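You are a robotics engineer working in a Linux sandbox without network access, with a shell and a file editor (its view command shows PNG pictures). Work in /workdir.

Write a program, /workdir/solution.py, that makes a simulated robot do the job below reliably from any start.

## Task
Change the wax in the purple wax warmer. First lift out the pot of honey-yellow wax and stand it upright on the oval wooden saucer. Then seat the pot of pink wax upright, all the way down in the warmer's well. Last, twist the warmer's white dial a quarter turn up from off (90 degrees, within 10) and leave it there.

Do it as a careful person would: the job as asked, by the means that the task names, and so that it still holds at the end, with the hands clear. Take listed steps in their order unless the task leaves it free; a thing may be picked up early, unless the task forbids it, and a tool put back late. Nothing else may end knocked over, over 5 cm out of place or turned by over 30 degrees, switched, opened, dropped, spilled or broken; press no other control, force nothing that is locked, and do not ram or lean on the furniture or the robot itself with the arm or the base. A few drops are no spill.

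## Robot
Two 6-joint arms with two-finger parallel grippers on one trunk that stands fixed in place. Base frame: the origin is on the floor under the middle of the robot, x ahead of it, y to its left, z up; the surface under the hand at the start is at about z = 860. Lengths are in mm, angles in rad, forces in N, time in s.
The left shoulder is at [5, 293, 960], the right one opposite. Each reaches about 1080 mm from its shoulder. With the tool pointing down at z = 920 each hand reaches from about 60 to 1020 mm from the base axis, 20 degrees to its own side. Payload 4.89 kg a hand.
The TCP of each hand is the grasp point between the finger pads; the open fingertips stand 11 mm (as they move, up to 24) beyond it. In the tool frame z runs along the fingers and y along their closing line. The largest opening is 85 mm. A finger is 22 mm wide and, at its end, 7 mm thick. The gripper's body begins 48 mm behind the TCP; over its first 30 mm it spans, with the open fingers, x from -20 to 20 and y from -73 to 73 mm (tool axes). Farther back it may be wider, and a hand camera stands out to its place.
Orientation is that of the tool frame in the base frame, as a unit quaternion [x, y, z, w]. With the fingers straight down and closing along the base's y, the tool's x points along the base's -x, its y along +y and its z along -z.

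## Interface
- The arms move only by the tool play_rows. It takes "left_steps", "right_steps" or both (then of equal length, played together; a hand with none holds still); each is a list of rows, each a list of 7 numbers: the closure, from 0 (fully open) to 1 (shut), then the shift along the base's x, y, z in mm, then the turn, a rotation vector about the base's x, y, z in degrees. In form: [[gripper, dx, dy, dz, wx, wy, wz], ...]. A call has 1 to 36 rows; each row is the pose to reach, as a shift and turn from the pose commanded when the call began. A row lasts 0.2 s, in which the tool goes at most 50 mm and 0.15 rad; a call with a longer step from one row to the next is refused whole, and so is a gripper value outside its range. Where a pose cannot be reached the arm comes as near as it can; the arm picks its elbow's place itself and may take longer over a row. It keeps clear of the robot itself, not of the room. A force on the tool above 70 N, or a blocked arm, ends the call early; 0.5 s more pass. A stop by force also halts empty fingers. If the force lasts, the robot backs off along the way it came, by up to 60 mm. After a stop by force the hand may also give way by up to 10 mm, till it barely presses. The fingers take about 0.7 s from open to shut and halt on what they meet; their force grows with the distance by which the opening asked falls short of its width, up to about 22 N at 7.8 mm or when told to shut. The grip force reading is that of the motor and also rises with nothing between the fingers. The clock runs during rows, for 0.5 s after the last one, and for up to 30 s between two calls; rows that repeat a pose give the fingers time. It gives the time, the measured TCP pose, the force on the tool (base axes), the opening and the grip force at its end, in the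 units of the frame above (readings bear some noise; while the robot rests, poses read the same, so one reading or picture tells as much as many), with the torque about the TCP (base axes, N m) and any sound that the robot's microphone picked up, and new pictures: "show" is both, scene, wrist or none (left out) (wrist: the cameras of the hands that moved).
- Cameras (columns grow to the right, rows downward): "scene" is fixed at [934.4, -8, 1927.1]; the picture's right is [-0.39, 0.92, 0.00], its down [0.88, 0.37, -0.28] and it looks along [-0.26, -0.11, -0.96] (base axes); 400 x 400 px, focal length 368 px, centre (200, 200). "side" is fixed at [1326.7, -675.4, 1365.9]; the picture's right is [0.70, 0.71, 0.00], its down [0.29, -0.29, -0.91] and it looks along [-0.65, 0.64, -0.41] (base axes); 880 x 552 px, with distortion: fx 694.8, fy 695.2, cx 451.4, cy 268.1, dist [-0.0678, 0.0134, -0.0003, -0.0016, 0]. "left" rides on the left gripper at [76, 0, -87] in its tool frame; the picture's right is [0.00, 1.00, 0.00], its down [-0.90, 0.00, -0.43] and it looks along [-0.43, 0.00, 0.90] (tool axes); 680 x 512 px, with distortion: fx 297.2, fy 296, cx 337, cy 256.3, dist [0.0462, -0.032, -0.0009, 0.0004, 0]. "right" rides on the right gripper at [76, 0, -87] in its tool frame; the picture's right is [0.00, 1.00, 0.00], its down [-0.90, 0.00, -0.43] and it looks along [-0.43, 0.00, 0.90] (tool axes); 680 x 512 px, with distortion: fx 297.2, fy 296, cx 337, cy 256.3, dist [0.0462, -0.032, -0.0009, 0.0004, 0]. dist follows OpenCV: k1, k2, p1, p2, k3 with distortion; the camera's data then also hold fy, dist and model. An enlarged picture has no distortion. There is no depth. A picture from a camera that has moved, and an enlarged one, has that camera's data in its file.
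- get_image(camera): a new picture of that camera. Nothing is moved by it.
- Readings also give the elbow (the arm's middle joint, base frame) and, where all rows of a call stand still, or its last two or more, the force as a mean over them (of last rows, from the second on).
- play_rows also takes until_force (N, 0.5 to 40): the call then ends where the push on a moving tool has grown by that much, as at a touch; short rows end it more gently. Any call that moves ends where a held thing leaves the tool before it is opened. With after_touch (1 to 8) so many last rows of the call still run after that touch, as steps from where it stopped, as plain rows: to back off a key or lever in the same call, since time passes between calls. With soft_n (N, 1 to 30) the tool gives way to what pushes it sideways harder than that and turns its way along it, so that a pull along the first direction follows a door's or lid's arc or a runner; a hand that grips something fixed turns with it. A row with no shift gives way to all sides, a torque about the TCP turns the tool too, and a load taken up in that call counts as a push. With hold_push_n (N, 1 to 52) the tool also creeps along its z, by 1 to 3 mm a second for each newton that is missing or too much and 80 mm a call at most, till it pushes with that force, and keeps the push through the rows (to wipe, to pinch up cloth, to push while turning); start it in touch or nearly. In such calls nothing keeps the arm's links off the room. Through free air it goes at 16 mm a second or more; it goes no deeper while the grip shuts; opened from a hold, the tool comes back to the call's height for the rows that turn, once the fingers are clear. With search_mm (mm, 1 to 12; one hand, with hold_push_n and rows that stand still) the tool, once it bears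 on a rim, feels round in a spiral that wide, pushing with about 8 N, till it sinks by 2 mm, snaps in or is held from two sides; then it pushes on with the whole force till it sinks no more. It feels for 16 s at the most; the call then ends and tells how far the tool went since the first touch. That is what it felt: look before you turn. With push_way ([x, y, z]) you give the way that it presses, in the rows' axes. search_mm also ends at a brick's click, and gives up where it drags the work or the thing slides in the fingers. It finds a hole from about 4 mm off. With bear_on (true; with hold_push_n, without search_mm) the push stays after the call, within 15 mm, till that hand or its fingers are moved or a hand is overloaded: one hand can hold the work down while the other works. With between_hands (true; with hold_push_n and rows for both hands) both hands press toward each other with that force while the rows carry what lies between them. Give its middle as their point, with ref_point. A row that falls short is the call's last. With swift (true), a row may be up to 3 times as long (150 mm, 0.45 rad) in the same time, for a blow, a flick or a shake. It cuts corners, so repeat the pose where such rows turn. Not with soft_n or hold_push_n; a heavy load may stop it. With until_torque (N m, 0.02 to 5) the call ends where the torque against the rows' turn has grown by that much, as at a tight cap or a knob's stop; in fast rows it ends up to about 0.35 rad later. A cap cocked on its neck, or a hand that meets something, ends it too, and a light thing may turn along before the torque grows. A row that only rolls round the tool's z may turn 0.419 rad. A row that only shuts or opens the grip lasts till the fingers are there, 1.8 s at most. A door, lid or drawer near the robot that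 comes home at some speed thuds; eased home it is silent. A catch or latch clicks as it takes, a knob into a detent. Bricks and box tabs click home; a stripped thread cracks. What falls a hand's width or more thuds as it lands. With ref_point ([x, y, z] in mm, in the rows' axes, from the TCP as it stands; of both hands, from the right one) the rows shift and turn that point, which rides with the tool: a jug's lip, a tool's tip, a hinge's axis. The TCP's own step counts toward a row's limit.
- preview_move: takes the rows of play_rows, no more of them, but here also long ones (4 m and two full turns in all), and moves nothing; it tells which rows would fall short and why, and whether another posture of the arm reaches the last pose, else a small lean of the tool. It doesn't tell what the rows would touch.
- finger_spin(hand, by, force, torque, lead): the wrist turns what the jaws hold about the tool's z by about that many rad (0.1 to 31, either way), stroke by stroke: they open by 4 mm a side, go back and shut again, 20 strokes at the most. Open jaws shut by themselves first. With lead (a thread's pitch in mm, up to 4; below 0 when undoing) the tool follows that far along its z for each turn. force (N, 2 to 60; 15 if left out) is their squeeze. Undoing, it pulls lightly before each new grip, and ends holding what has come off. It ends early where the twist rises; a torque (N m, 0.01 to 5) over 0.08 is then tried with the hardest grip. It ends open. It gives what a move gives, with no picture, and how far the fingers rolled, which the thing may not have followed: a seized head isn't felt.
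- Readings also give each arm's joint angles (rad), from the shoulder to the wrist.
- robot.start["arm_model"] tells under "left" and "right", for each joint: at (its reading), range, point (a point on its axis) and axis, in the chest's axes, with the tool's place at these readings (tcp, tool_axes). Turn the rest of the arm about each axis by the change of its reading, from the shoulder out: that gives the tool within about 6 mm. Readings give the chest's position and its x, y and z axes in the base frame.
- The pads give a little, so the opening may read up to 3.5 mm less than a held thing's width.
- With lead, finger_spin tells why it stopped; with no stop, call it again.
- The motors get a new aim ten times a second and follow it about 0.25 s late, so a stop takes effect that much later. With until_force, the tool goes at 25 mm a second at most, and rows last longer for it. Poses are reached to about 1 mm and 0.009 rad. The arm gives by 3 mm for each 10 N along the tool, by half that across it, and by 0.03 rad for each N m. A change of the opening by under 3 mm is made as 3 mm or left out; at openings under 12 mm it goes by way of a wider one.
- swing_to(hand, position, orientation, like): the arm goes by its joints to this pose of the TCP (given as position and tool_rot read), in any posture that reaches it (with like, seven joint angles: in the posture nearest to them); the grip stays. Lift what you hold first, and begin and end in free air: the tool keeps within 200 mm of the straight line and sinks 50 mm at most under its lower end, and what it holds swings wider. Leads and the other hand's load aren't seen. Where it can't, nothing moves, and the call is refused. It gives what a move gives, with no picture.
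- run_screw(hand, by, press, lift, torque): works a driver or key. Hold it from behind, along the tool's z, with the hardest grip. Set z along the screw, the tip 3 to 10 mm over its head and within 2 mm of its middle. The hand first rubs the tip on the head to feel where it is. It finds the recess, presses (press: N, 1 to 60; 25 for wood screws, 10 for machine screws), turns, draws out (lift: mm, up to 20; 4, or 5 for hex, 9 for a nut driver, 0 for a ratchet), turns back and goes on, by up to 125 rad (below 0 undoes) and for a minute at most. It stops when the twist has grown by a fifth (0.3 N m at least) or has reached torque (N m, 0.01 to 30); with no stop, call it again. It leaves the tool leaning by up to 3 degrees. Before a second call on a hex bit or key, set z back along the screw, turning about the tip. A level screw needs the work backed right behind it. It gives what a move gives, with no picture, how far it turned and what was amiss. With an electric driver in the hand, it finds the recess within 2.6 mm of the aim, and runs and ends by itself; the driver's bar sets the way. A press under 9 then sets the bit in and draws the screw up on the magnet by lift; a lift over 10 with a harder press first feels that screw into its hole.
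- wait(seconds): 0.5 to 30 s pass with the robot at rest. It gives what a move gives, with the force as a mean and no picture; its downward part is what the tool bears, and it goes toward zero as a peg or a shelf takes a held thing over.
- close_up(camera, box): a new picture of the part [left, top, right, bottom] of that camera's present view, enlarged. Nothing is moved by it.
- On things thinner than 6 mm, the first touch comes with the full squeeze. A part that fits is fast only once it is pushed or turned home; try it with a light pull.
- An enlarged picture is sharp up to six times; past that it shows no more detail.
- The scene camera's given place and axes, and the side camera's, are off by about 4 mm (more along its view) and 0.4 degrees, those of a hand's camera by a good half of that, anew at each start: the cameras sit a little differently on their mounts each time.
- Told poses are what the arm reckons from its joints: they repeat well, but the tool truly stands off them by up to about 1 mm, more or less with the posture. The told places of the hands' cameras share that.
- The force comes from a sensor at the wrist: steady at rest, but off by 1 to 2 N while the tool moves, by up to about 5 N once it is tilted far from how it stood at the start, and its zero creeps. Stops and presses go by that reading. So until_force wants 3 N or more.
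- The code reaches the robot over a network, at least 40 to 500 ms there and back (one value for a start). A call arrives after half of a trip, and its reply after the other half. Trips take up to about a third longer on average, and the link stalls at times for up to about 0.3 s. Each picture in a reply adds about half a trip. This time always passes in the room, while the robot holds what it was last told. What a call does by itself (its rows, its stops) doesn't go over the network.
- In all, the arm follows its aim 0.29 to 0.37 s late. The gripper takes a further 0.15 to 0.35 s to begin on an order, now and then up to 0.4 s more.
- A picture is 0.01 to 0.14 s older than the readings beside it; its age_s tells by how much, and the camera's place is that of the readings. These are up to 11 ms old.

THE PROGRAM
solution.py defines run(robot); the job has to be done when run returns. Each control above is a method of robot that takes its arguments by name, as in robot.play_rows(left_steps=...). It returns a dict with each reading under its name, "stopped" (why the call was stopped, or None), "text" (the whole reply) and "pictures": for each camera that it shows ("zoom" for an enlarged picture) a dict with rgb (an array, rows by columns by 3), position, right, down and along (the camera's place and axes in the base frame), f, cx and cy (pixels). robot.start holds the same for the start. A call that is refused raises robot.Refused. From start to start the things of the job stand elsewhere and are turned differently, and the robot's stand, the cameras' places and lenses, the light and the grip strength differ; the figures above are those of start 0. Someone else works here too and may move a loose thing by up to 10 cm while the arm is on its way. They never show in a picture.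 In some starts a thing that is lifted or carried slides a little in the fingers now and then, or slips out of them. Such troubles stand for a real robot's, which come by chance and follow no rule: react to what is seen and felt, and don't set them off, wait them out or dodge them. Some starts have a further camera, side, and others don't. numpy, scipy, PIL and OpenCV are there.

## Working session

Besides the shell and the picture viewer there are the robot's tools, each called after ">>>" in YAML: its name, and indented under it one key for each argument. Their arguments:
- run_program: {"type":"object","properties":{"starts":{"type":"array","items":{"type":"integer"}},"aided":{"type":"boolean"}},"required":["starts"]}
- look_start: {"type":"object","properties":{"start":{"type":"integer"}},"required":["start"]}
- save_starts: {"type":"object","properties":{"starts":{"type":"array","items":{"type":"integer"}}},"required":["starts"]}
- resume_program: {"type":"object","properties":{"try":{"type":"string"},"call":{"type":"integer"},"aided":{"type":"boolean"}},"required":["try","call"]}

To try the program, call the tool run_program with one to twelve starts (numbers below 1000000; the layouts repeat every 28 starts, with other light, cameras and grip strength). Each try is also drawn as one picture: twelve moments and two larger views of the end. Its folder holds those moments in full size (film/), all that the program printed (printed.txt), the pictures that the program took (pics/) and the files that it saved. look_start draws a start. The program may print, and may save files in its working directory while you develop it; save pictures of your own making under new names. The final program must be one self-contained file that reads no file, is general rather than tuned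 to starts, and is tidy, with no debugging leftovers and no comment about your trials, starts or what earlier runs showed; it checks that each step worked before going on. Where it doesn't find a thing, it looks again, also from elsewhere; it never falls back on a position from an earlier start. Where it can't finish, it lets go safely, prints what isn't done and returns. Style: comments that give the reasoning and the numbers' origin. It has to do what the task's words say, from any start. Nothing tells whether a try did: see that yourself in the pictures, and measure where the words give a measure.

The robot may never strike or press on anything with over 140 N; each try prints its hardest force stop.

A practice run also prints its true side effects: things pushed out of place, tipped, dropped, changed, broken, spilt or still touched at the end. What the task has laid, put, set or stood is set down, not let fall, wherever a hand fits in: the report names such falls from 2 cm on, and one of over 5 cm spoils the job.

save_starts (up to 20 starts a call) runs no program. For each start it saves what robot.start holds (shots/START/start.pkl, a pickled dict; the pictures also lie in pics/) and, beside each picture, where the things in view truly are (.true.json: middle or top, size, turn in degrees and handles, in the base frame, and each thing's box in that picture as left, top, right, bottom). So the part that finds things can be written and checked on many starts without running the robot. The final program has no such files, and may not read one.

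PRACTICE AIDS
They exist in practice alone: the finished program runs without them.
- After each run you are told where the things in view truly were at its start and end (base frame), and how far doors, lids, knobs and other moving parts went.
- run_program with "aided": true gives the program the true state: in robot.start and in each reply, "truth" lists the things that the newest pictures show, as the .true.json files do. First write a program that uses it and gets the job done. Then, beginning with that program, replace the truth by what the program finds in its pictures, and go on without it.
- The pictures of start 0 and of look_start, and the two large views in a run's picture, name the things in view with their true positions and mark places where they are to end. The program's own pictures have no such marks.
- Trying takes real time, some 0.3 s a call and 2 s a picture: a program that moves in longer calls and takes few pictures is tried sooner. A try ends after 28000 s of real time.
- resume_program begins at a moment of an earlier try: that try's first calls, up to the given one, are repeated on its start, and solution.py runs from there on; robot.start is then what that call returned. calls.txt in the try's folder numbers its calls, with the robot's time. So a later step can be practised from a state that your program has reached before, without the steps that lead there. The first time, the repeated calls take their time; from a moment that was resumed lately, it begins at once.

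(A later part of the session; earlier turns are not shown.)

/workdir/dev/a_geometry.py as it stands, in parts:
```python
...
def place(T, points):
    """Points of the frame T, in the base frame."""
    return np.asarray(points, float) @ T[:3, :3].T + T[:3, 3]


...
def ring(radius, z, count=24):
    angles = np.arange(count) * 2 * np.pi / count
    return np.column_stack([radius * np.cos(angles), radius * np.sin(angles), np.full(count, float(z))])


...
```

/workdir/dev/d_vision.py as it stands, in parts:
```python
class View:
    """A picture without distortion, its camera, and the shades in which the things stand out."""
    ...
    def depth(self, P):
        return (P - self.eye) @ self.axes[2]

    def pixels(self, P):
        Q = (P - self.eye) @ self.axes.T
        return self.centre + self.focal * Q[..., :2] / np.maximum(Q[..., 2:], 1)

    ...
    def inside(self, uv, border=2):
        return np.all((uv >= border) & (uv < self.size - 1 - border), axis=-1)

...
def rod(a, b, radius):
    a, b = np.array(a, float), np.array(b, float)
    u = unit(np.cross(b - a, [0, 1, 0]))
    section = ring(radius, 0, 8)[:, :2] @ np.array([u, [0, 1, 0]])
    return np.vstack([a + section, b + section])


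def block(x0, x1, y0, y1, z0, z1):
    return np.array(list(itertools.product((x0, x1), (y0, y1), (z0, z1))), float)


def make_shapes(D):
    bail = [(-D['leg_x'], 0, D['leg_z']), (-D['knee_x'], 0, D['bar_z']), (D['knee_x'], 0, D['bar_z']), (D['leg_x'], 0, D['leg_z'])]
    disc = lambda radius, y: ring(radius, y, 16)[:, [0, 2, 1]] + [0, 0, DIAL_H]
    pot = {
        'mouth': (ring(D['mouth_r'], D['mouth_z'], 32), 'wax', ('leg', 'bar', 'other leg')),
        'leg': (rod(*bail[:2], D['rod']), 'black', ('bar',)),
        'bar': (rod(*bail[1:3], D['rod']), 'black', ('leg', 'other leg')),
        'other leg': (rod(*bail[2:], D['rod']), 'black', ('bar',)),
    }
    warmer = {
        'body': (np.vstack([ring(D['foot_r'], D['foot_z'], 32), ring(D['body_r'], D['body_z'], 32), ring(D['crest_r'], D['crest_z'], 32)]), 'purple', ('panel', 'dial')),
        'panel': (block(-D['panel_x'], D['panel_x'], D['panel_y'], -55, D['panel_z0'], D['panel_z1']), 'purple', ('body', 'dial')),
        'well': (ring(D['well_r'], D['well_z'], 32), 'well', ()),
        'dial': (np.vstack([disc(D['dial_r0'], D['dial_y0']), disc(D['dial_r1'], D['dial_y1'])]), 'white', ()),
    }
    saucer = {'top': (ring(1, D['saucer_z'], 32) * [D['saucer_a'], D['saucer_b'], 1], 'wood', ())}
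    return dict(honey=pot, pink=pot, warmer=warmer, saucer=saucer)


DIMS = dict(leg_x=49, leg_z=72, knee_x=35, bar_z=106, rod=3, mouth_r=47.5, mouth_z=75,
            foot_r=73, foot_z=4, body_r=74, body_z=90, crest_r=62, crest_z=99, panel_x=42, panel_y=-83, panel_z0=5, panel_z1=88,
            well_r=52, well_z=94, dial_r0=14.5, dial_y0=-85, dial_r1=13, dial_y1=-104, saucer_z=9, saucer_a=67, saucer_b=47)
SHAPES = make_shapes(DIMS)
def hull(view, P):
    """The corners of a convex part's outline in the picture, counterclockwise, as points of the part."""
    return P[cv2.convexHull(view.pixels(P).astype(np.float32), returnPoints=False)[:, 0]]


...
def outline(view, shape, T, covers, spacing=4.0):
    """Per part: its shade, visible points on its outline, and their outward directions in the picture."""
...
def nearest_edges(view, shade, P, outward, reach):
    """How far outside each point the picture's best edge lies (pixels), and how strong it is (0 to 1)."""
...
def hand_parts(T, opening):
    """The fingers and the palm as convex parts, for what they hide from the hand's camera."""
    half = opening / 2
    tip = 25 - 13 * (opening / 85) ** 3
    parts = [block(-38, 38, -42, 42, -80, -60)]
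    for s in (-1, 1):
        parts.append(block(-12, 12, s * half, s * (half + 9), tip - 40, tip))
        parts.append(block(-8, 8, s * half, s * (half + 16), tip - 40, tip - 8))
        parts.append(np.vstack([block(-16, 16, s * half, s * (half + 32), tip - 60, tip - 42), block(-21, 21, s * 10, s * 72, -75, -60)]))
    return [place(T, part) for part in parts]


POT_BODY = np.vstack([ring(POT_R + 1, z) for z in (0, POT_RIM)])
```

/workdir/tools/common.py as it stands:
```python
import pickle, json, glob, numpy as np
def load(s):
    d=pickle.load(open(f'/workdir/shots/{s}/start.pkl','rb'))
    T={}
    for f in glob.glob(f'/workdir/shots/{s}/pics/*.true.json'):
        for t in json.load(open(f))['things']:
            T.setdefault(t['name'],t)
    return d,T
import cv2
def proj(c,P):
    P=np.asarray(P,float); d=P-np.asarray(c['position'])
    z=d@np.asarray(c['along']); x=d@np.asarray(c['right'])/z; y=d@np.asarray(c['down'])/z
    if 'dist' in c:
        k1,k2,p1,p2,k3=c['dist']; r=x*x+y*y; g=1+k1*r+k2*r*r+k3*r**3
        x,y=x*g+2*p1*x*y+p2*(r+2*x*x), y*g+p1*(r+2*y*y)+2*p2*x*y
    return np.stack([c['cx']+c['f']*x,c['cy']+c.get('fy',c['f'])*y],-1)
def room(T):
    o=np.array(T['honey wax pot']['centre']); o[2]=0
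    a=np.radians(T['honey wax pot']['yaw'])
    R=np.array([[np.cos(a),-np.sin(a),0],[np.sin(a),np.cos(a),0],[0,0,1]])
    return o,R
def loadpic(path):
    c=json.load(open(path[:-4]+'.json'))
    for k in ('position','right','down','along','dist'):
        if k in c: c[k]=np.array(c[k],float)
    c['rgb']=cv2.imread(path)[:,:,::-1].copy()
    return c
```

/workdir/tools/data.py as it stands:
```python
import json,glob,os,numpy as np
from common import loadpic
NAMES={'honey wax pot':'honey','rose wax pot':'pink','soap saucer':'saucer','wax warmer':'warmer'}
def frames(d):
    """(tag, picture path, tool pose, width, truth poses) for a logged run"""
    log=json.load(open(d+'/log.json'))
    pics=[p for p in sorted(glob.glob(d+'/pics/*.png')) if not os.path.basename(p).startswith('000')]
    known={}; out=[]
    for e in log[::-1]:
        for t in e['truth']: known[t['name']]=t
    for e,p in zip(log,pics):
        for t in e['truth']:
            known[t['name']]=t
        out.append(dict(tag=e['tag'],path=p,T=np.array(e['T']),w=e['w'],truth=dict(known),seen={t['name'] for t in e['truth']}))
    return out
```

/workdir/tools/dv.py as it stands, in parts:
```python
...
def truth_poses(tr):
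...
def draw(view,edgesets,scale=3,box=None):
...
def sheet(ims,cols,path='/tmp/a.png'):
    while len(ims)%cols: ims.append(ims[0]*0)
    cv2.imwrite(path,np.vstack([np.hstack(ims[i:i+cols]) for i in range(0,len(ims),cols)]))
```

View /tmp/a.png

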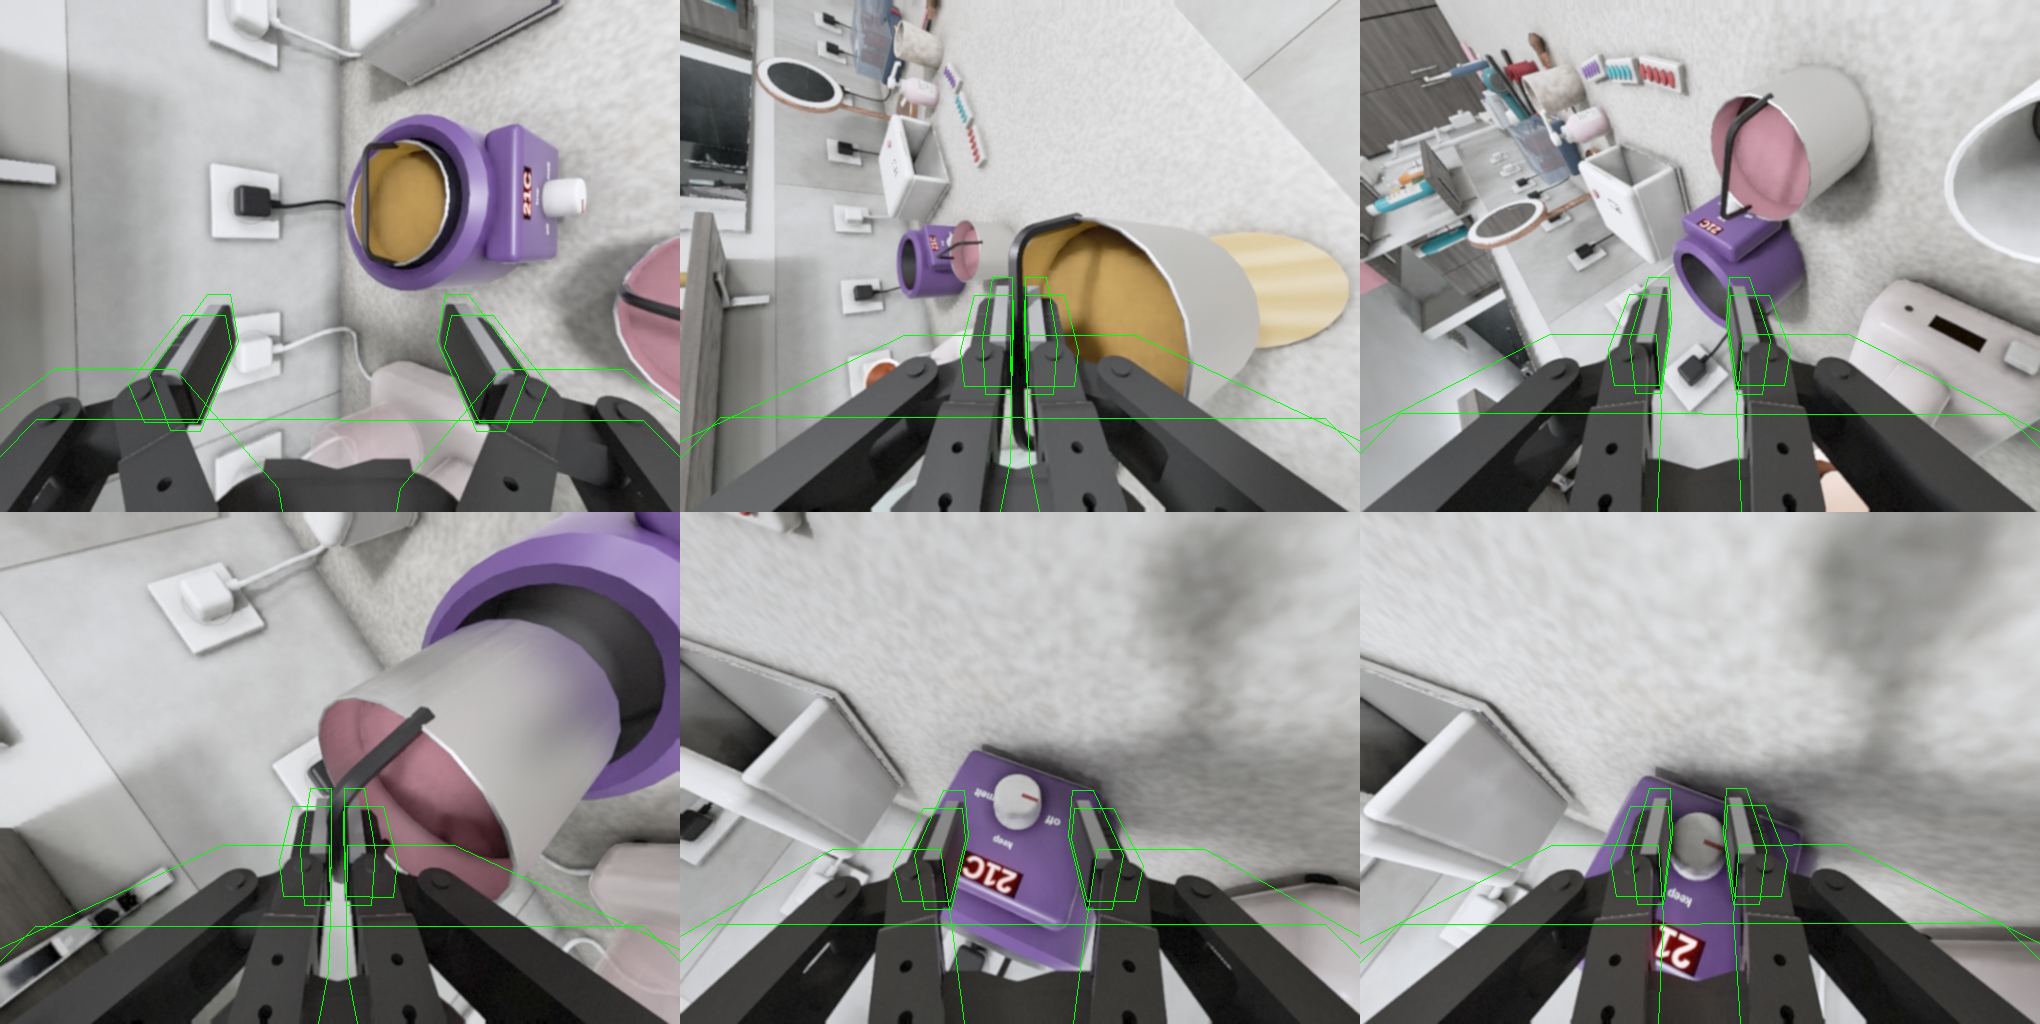

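```bash
cd /workdir/dev; python - <<'E'
s=open('d_vision.py').read()
s=s.replace("block(-38, 38, -42, 42, -80, -60)","block(-38, 38, -42, 42, -80, -66)")
s=s.replace("block(-16, 16, s * half, s * (half + 32), tip - 60, tip - 42), block(-21, 21, s * 10, s * 72, -75, -60)","block(-15, 15, s * half, s * (half + 28), tip - 60, tip - 46), block(-20, 20, s * 10, s * 62, -75, -66)")
open('d_vision.py','w').write(s)
E
cat > /tmp/ba.py <<'E'
exec(open('/workdir/tools/dv.py').read())
import copy,pickle
STARTS=(1,2,3,5,7,10,11,22)
use={'honey view':['warmer','honey'],'honey pre':['warmer','honey'],'honey shut':['honey'],'honey lifted':['warmer','honey'],'honey over':['honey','saucer'],'honey released':['honey','saucer'],
 'pink view':['pink'],'pink pre':['pink'],'pink shut':['pink'],'pink over':['pink','warmer'],'pink low':['pink','warmer'],'pink released':['pink','warmer'],'dial far':['warmer'],'dial pre':['warmer'],'end':['warmer']}
obs=[]
for si,s in enumerate(STARTS):
    for f in frames(f'/workdir/runs/005_start{s}'):
        if f['tag'] not in use or (s==22 and f['tag']=='pink over'): continue
        v=View(loadpic(f['path'])); th=truth_poses(f['truth'])
        for k in list(v.shades): v.shades[k]=v.shades[k]
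        for n in use[f['tag']]:
            obs.append(dict(si=si,v=v,eye=v.eye.copy(),axes=v.axes.copy(),n=n,th=th,f=f,d=np.zeros(6)))
cam=np.zeros((len(STARTS),6)); D=dict(DIMS); keys=list(D)
def setcam(o,c):
    R=o['f']['T'][:3,:3]; o['v'].eye=o['eye']+R@c[:3]; o['v'].axes=o['axes']@Rotation.from_rotvec(R@c[3:]).as_matrix().T
def posed(o,d):
    T=o['th'][o['n']].copy(); T[:3,:3]=Rotation.from_rotvec(d[3:]).as_matrix()@T[:3,:3]; T[:3,3]+=d[:3]; return T
def covers(o):
    v=o['v']; parts=hand_parts(o['f']['T'],o['f']['w'])
    if o['n'] in('warmer','saucer'):
        for p in('honey','pink'):
            T=o['th'][p]
            if v.depth(place(T,POT_BODY)).min()<20: continue
            if np.linalg.norm(T[:3,3]-v.eye)>np.linalg.norm(o['th'][o['n']][:3,3]-v.eye): continue
            inwell=np.linalg.norm((T-o['th']['warmer'])[:2,3])<10
            B=place(T,POT_BODY)
            if inwell: B[:,2]=np.maximum(B[:,2],955)
            parts+= [B]+[place(T,SHAPES[p][k][0]) for k in('leg','bar','other leg')]
    return [v.pixels(hull(v,p)) for p in parts]
def sd(v,shape,T,part,uv):
    c=v.pixels(hull(v,place(T,shape[part][0]))); sides=np.roll(c,-1,0)-c
    out=sides[:,::-1]*[1,-1]/(np.linalg.norm(sides,axis=1,keepdims=True)+1e-9)
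    return np.max(uv@out.T-np.sum(c*out,1),1)
for it,reach in enumerate((9,6,4,3,3,3)):
    S=make_shapes(D); SP=[make_shapes({**D,k:D[k]+0.1}) for k in keys]
    N=len(keys)+6*len(STARTS)+6*len(obs); H=np.zeros((N,N)); g=np.zeros(N); stats={}
    for oi,o in enumerate(obs):
        v,n=o['v'],o['n']; setcam(o,cam[o['si']]); T=posed(o,o['d'])
        E=outline(v,S[n],T,covers(o),spacing=3)
        for part,(shade,P,out) in E.items():
            if part=='well' and ((v.eye-T[:3,3])[2]<150): continue
            off,st=nearest_edges(v,shade,P,out,reach); uv=v.pixels(P)+out*off[:,None]
            r=sd(v,S[n],T,part,uv); J=np.zeros((len(r),len(keys)+12))
            for j in range(len(keys)):
                if not np.array_equal(SP[j][n][part][0],S[n][part][0]): J[:,j]=(sd(v,SP[j][n],T,part,uv)-r)/0.1
            for j in range(6):
                e=np.zeros(6); e[j]=0.1 if j<3 else 0.001
                J[:,len(keys)+6+j]=(sd(v,S[n],posed(o,o['d']+e),part,uv)-r)/e[j]
                setcam(o,cam[o['si']]+e); J[:,len(keys)+j]=(sd(v,S[n],T,part,uv)-r)/e[j]; setcam(o,cam[o['si']])
            w=st**2/(1+(r/(reach/4))**2)**2*0.3
            idx=np.r_[np.arange(len(keys)),len(keys)+6*o['si']+np.arange(6),len(keys)+6*len(STARTS)+6*oi+np.arange(6)]
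            H[np.ix_(idx,idx)]+=J.T@(J*w[:,None]); g[idx]-=J.T@(w*r)
            stats.setdefault((n if n in('warmer','saucer') else 'pot',part),[]).append(np.c_[r,st])
    sig=np.r_[np.full(len(keys),3.0),np.tile([2.5]*3+[0.004]*3,len(STARTS)),np.concatenate([[.7,.7,.6]+([.01,.01,.008] if o['n'] in('honey','pink') else [.003,.003,.006]) for o in obs])]
    x=np.r_[[D[k]-DIMS[k] for k in keys],cam.ravel(),np.concatenate([o['d'] for o in obs])]
    x=x+np.linalg.solve(H+np.diag(sig**-2.),g-x*sig**-2.)
    D={k:DIMS[k]+x[j] for j,k in enumerate(keys)}; cam=x[len(keys):len(keys)+6*len(STARTS)].reshape(-1,6)
    for o,d in zip(obs,x[len(keys)+6*len(STARTS):].reshape(-1,6)): o['d']=d
print({k:round(float(v),1) for k,v in D.items()})
np.set_printoptions(precision=2,suppress=True,linewidth=150)
print(np.c_[STARTS,cam[:,:3],np.degrees(cam[:,3:])])
for k,v in stats.items():
    v=np.vstack(v); print(k,len(v),'med|r| %.2f  within1.5 %.2f strength q10,q50 %s'%(np.median(abs(v[:,0])),np.mean(abs(v[:,0])<1.5),np.percentile(v[:,1],[10,50])))
print('pose dev rms',np.array([o['d'] for o in obs]).std(0))
pickle.dump((D,cam),open('/tmp/ba.pkl','wb'))
E
time python /tmp/ba.py
```

```text
{'leg_x': 48.6, 'leg_z': 72.1, 'knee_x': 37.6, 'bar_z': 105.7, 'rod': 2.5, 'mouth_r': 47.0, 'mouth_z': 75.8, 'foot_r': 73.4, 'foot_z': 4.1, 'body_r': 69.6, 'body_z': 99.4, 'crest_r': 62.0, 'crest_z': 99.4, 'panel_x': 42.2, 'panel_y': -82.7, 'panel_z0': 11.5, 'panel_z1': 88.5, 'well_r': 52.1, 'well_z': 98.8, 'dial_r0': 13.7, 'dial_y0': -84.5, 'dial_r1': 11.9, 'dial_y1': -103.1, 'saucer_z': 10.1, 'saucer_a': 67.1, 'saucer_b': 47.2}
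[[ 1.    0.44  0.08  1.86 -0.25  0.09 -0.25]
 [ 2.    0.89  1.49  1.14  0.4  -0.17  0.48]
 [ 3.    1.38  0.55  3.28  0.09  0.35  0.24]
 [ 5.   -1.71  1.39  0.75 -0.05 -0.38  0.07]
 [ 7.    0.75  1.56  2.69  0.09  0.24  0.04]
 [10.   -0.08 -0.59  0.92 -0.16 -0.1   0.05]
 [11.    1.73  0.96 -3.3   0.09  0.17 -0.1 ]
 [22.    1.77  0.27  2.6   0.17  0.22 -0.06]]
('warmer', 'body') 6379 med|r| 0.38  within1.5 0.95 strength q10,q50 [0.54 1.  ]
('warmer', 'panel') 2915 med|r| 0.55  within1.5 0.90 strength q10,q50 [0.56 1.  ]
('warmer', 'well') 1064 med|r| 0.32  within1.5 0.97 strength q10,q50 [1. 1.]
('warmer', 'dial') 2277 med|r| 0.37  within1.5 0.88 strength q10,q50 [0.41 1.  ]
('pot', 'mouth') 4969 med|r| 0.44  within1.5 0.89 strength q10,q50 [0.97 1.  ]
('pot', 'leg') 1408 med|r| 1.28  within1.5 0.64 strength q10,q50 [0.74 1.  ]
('pot', 'bar') 2737 med|r| 0.38  within1.5 0.89 strength q10,q50 [0.65 1.  ]
('pot', 'other leg') 2040 med|r| 1.20  within1.5 0.65 strength q10,q50 [0.67 1.  ]
('saucer', 'top') 806 med|r| 0.28  within1.5 1.00 strength q10,q50 [0.74 1.  ]
pose dev rms [0.25 0.26 0.18 0.   0.   0.  ]
real	0m11.090s
user	0m9.431s
sys	0m1.834s
```

```bash
cd /workdir/dev; cat >> /tmp/ba.py <<'E'
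ims=[]; S=make_shapes(D)
for s,tag,n in ((2,'honey view','warmer'),(3,'pink released','warmer'),(5,'dial far','warmer'),(2,'pink pre','pink'),(3,'pink pre','pink'),(7,'pink pre','pink')):
    o=[o for o in obs if STARTS[o['si']]==s and o['f']['tag']==tag and o['n']==n][0]; setcam(o,cam[o['si']])
    ims.append(draw(o['v'],[outline(o['v'],S[n],posed(o,o['d']),covers(o),2.0)],scale=4,box=660))
sheet(ims,3)
E
python /tmp/ba.py >/dev/null
```

```text
(no output)
```

View /tmp/a.png

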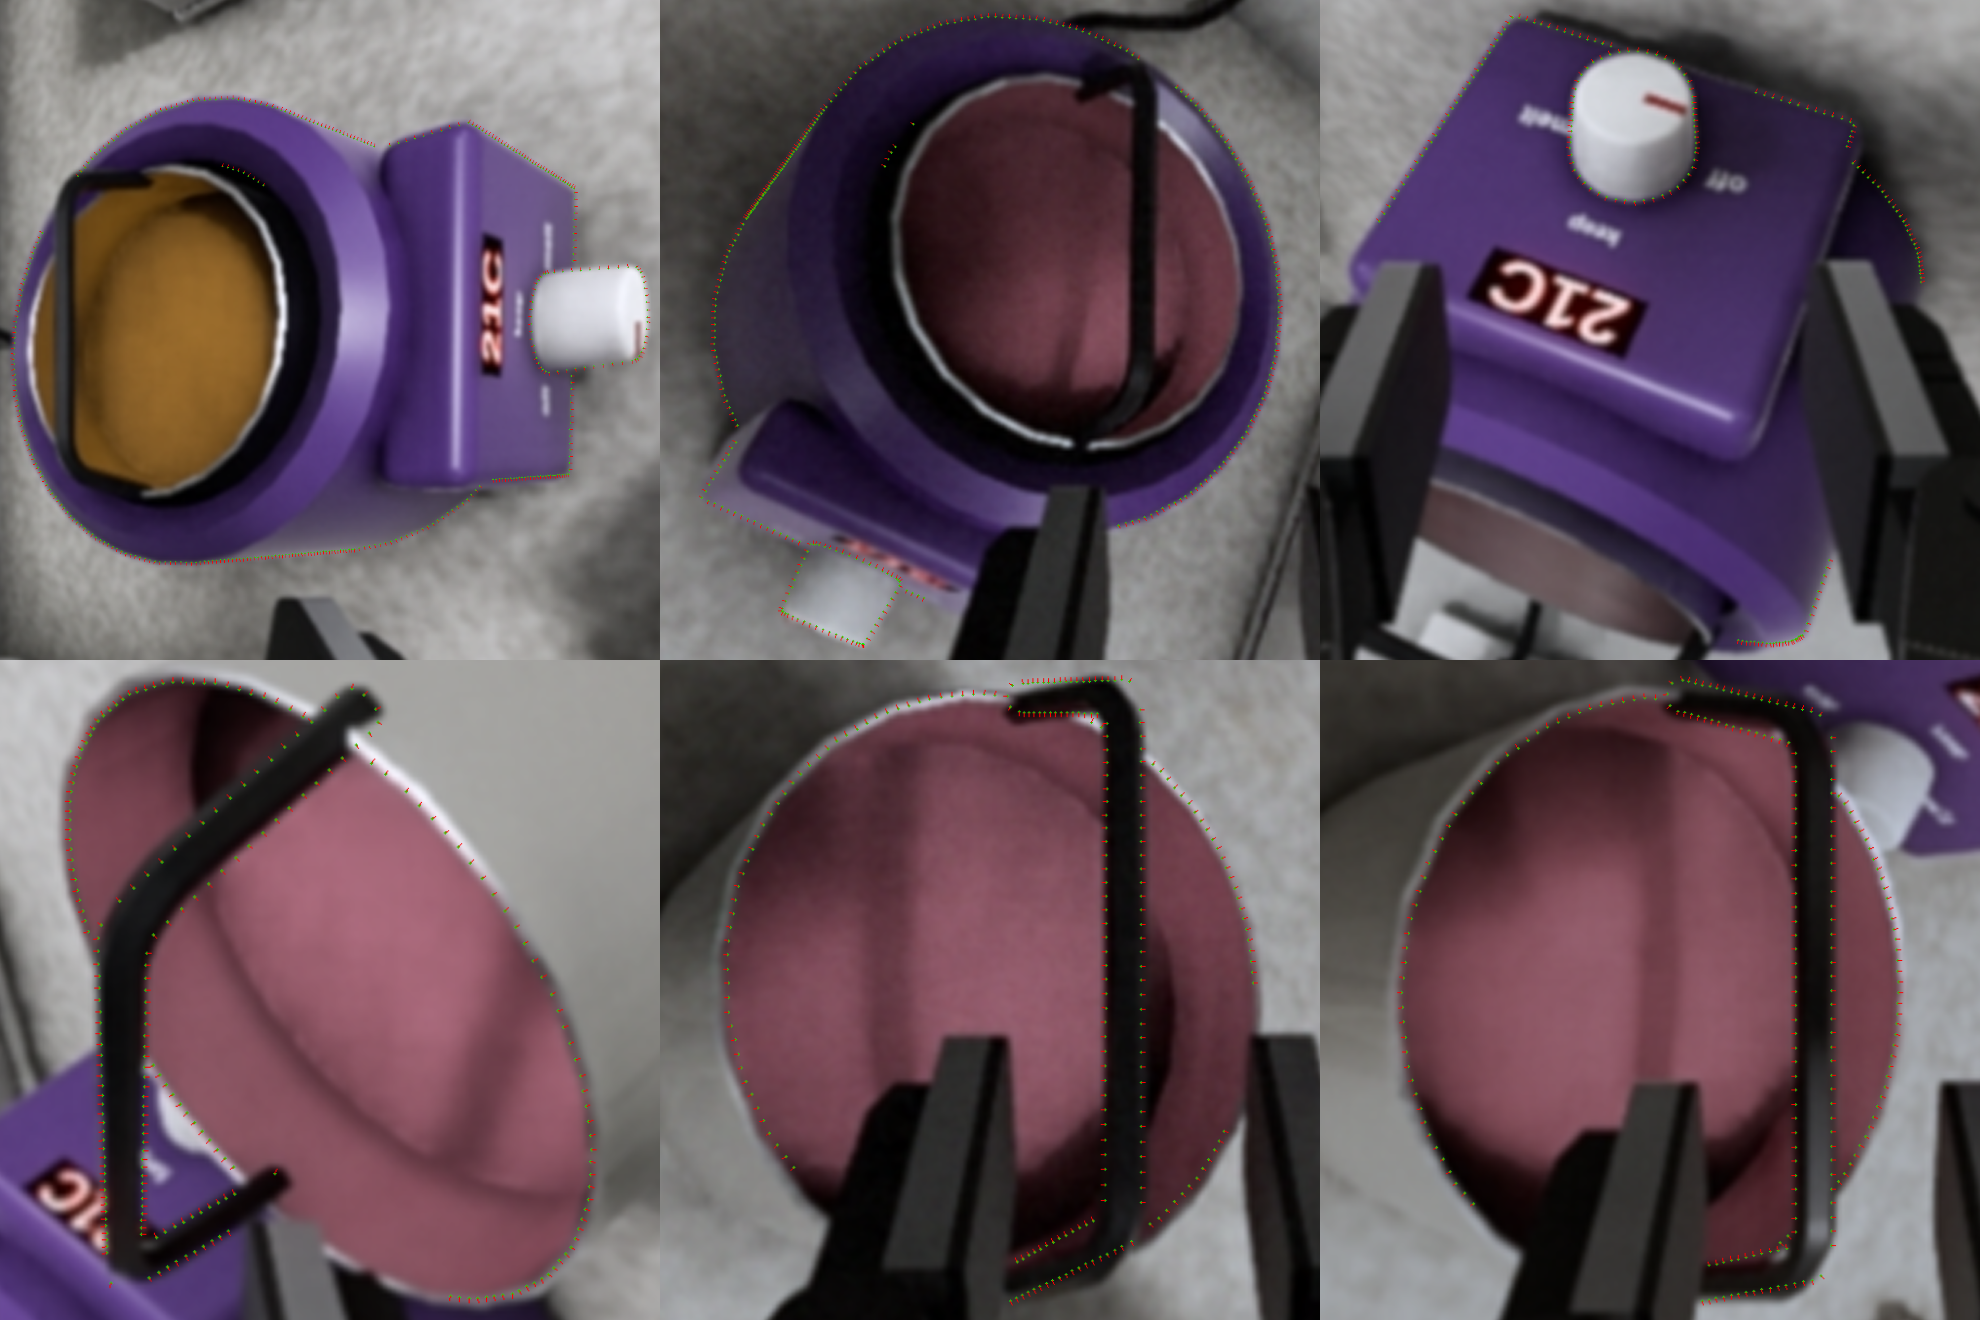

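```bash
cd /workdir/dev; python - <<'E'
s=open('d_vision.py').read()
s=s.replace("body_r=74, body_z=90, crest_r=62, crest_z=99","body_r=71, body_z=96, crest_r=61, crest_z=104")
s=s.replace("'leg': (rod(*bail[:2], D['rod'])","'leg': (rod(bail[0], (-D['top_x'],0,D['top_z']), D['rod2'])").replace("'other leg': (rod(*bail[2:], D['rod'])","'other leg': (rod((D['top_x'],0,D['top_z']), bail[3], D['rod2'])")
s=s.replace("leg_x=49, leg_z=72, knee_x=35,","leg_x=48, leg_z=76, top_x=39, top_z=101, rod2=2.5, knee_x=33,")
open('d_vision.py','w').write(s)
s=open('/tmp/ba.py').read()
s=s.replace("off,st=nearest_edges","""Q=place(np.linalg.inv(T),P)
            if part in('leg','other leg'): m=(Q[:,2]>80)&(Q[:,2]<98); P,out=P[m],out[m]
            if part=='bar': m=abs(Q[:,0])<31; P,out=P[m],out[m]
            if not len(P): continue
            off,st=nearest_edges""")
open('/tmp/ba.py','w').write(s)
E
python /tmp/ba.py
```

```text
{'leg_x': 46.9, 'leg_z': 75.7, 'top_x': 40.8, 'top_z': 101.4, 'rod2': 2.5, 'knee_x': 33.0, 'bar_z': 105.8, 'rod': 2.6, 'mouth_r': 47.0, 'mouth_z': 75.9, 'foot_r': 73.3, 'foot_z': 4.0, 'body_r': 69.5, 'body_z': 99.6, 'crest_r': 61.6, 'crest_z': 105.2, 'panel_x': 42.2, 'panel_y': -82.7, 'panel_z0': 11.6, 'panel_z1': 88.3, 'well_r': 52.1, 'well_z': 98.8, 'dial_r0': 13.7, 'dial_y0': -84.5, 'dial_r1': 11.9, 'dial_y1': -103.0, 'saucer_z': 10.2, 'saucer_a': 67.1, 'saucer_b': 47.2}
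[[ 1.    0.46  0.09  2.   -0.23  0.08 -0.27]
 [ 2.    0.87  1.55  1.21  0.42 -0.19  0.46]
 [ 3.    1.74  0.62  3.49  0.09  0.29  0.25]
 [ 5.   -1.96  1.44  0.58 -0.03 -0.33  0.03]
 [ 7.    1.02  1.65  2.87  0.1   0.19  0.06]
 [10.    0.   -0.7   0.94 -0.19 -0.14  0.04]
 [11.    1.71  0.92 -3.2   0.09  0.16 -0.11]
 [22.    2.13  0.21  2.91  0.14  0.14 -0.04]]
('warmer', 'body') 6409 med|r| 0.36  within1.5 0.96 strength q10,q50 [0.56 1.  ]
('warmer', 'panel') 2914 med|r| 0.52  within1.5 0.90 strength q10,q50 [0.56 1.  ]
('warmer', 'well') 1070 med|r| 0.33  within1.5 0.96 strength q10,q50 [1. 1.]
('warmer', 'dial') 2277 med|r| 0.37  within1.5 0.89 strength q10,q50 [0.42 1.  ]
('pot', 'mouth') 5211 med|r| 0.37  within1.5 0.91 strength q10,q50 [0.9 1. ]
('pot', 'leg') 681 med|r| 0.36  within1.5 0.94 strength q10,q50 [1. 1.]
('pot', 'bar') 2306 med|r| 0.35  within1.5 0.92 strength q10,q50 [0.67 1.  ]
('pot', 'other leg') 978 med|r| 0.47  within1.5 0.87 strength q10,q50 [0.94 1.  ]
('saucer', 'top') 808 med|r| 0.27  within1.5 1.00 strength q10,q50 [0.75 1.  ]
pose dev rms [0.26 0.27 0.19 0.   0.   0.  ]
```

```bash
cd /workdir/dev; cat > /tmp/t.py <<'E'
exec(open('/workdir/tools/dv.py').read())
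np.set_printoptions(precision=2,suppress=True,linewidth=170)
pts={'honey':np.vstack([ring(r,75,8) for r in(15,30)]),'saucer':np.vstack([ring(r,9,8) for r in(15,35)]),'warmer':ring(65,102,16)}; pts['pink']=pts['honey']
def stats(v,th,n):
    P=place(th[n],pts[n]); uv=v.pixels(P); m=v.inside(uv)&(v.depth(P)>30)
    if m.sum()<12: return None
    c=v.rgb[np.round(uv[m,1]).astype(int),np.round(uv[m,0]).astype(int)]
    h=cv2.cvtColor(c[None].astype(np.float32),cv2.COLOR_RGB2HSV)[0]
    if n=='pink': h[:,0]=(h[:,0]+180)%360+180
    return np.median(h,0)
R={}
for s in range(40):
    d,T=load(s); th=truth_poses(T)
    for cam in ('scene','side'):
        if cam in d['pictures']:
            v=View(d['pictures'][cam])
            for n in th:
                x=stats(v,th,n)
                if x is not None: R.setdefault((cam,n),[]).append(x)
for s in (1,2,3,5,7,10,11,22):
    for f in frames(f'/workdir/runs/005_start{s}'):
        for tag,n in(('honey view','honey'),('honey view','warmer'),('pink view','pink'),('pink pre','pink'),('pink released','pink'),('honey released','honey'),('zoom saucer','saucer'),('zoom pink','pink'),('zoom warmer','warmer')):
            if f['tag']==tag:
                x=stats(View(loadpic(f['path'])),truth_poses(f['truth']),n)
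                if x is not None: R.setdefault(('zoom' if 'zoom' in tag else 'wrist',n),[]).append(x)
for k in sorted(R,key=lambda k:k[::-1]):
    a=np.array(R[k]); print(k,len(a),*[np.percentile(a[:,i],[0,10,50,90,100]) for i in range(3)])
ims=[]
for s in range(0,40,2):
    d,T=load(s); ims.append(np.clip(View(d['pictures']['scene']).rgb,0,255).astype(np.uint8)[:,:,::-1])
sheet(ims,5)
E
python /tmp/t.py
```

```text
('scene', 'honey') 40 [32.74 33.32 33.83 34.42 34.81] [0.69 0.7  0.73 0.76 0.8 ] [ 64.92  85.43 104.24 122.54 134.66]
('side', 'honey') 40 [27.34 29.16 32.55 34.04 34.28] [0.25 0.35 0.61 0.74 0.76] [ 68.74  75.37  89.93 106.86 157.67]
('wrist', 'honey') 16 [33.63 33.77 34.22 34.61 34.75] [0.68 0.69 0.73 0.81 0.84] [ 62.02  73.4  113.06 139.71 154.32]
('scene', 'pink') 40 [342.11 342.85 345.54 347.33 349.2 ] [0.34 0.38 0.4  0.41 0.43] [ 88.91 107.1  135.07 152.65 164.61]
('side', 'pink') 40 [342.84 343.78 346.42 348.1  351.11] [0.32 0.36 0.4  0.42 0.45] [ 91.21  97.3  111.56 138.13 171.85]
('wrist', 'pink') 23 [343.65 343.82 345.59 347.49 350.34] [0.33 0.38 0.4  0.42 0.46] [ 74.52 107.07 124.97 176.9  196.36]
('zoom', 'pink') 8 [343.34 343.6  345.94 349.37 349.48] [0.36 0.37 0.39 0.41 0.41] [121.41 125.01 136.84 157.83 159.67]
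('scene', 'saucer') 40 [35.12 36.19 39.2  40.93 42.74] [0.22 0.26 0.33 0.43 0.47] [134.61 157.4  191.25 212.97 232.09]
('side', 'saucer') 40 [36.14 37.04 39.88 42.39 59.07] [0.28 0.32 0.37 0.44 0.46] [159.6  173.11 195.86 220.34 253.95]
('zoom', 'saucer') 8 [34.69 36.12 37.85 40.04 41.89] [0.28 0.3  0.37 0.43 0.44] [149.6  155.62 169.13 192.82 194.72]
('scene', 'warmer') 32 [260.28 262.12 265.32 269.26 271.15] [0.26 0.38 0.45 0.53 0.57] [ 50.97  54.16  76.27  91.76 134.06]
('side', 'warmer') 32 [252.85 261.76 264.56 266.44 269.9 ] [0.01 0.27 0.36 0.48 0.55] [ 76.64  90.53 108.86 126.31 183.25]
('wrist', 'warmer') 8 [263.42 263.44 264.48 265.9  266.01] [0.41 0.42 0.47 0.52 0.52] [ 74.18  84.57  98.7  114.48 124.95]
('zoom', 'warmer') 8 [261.03 261.98 263.12 265.56 265.9 ] [0.47 0.49 0.52 0.53 0.54] [ 84.76  88.91 101.46 111.41 112.81]
```

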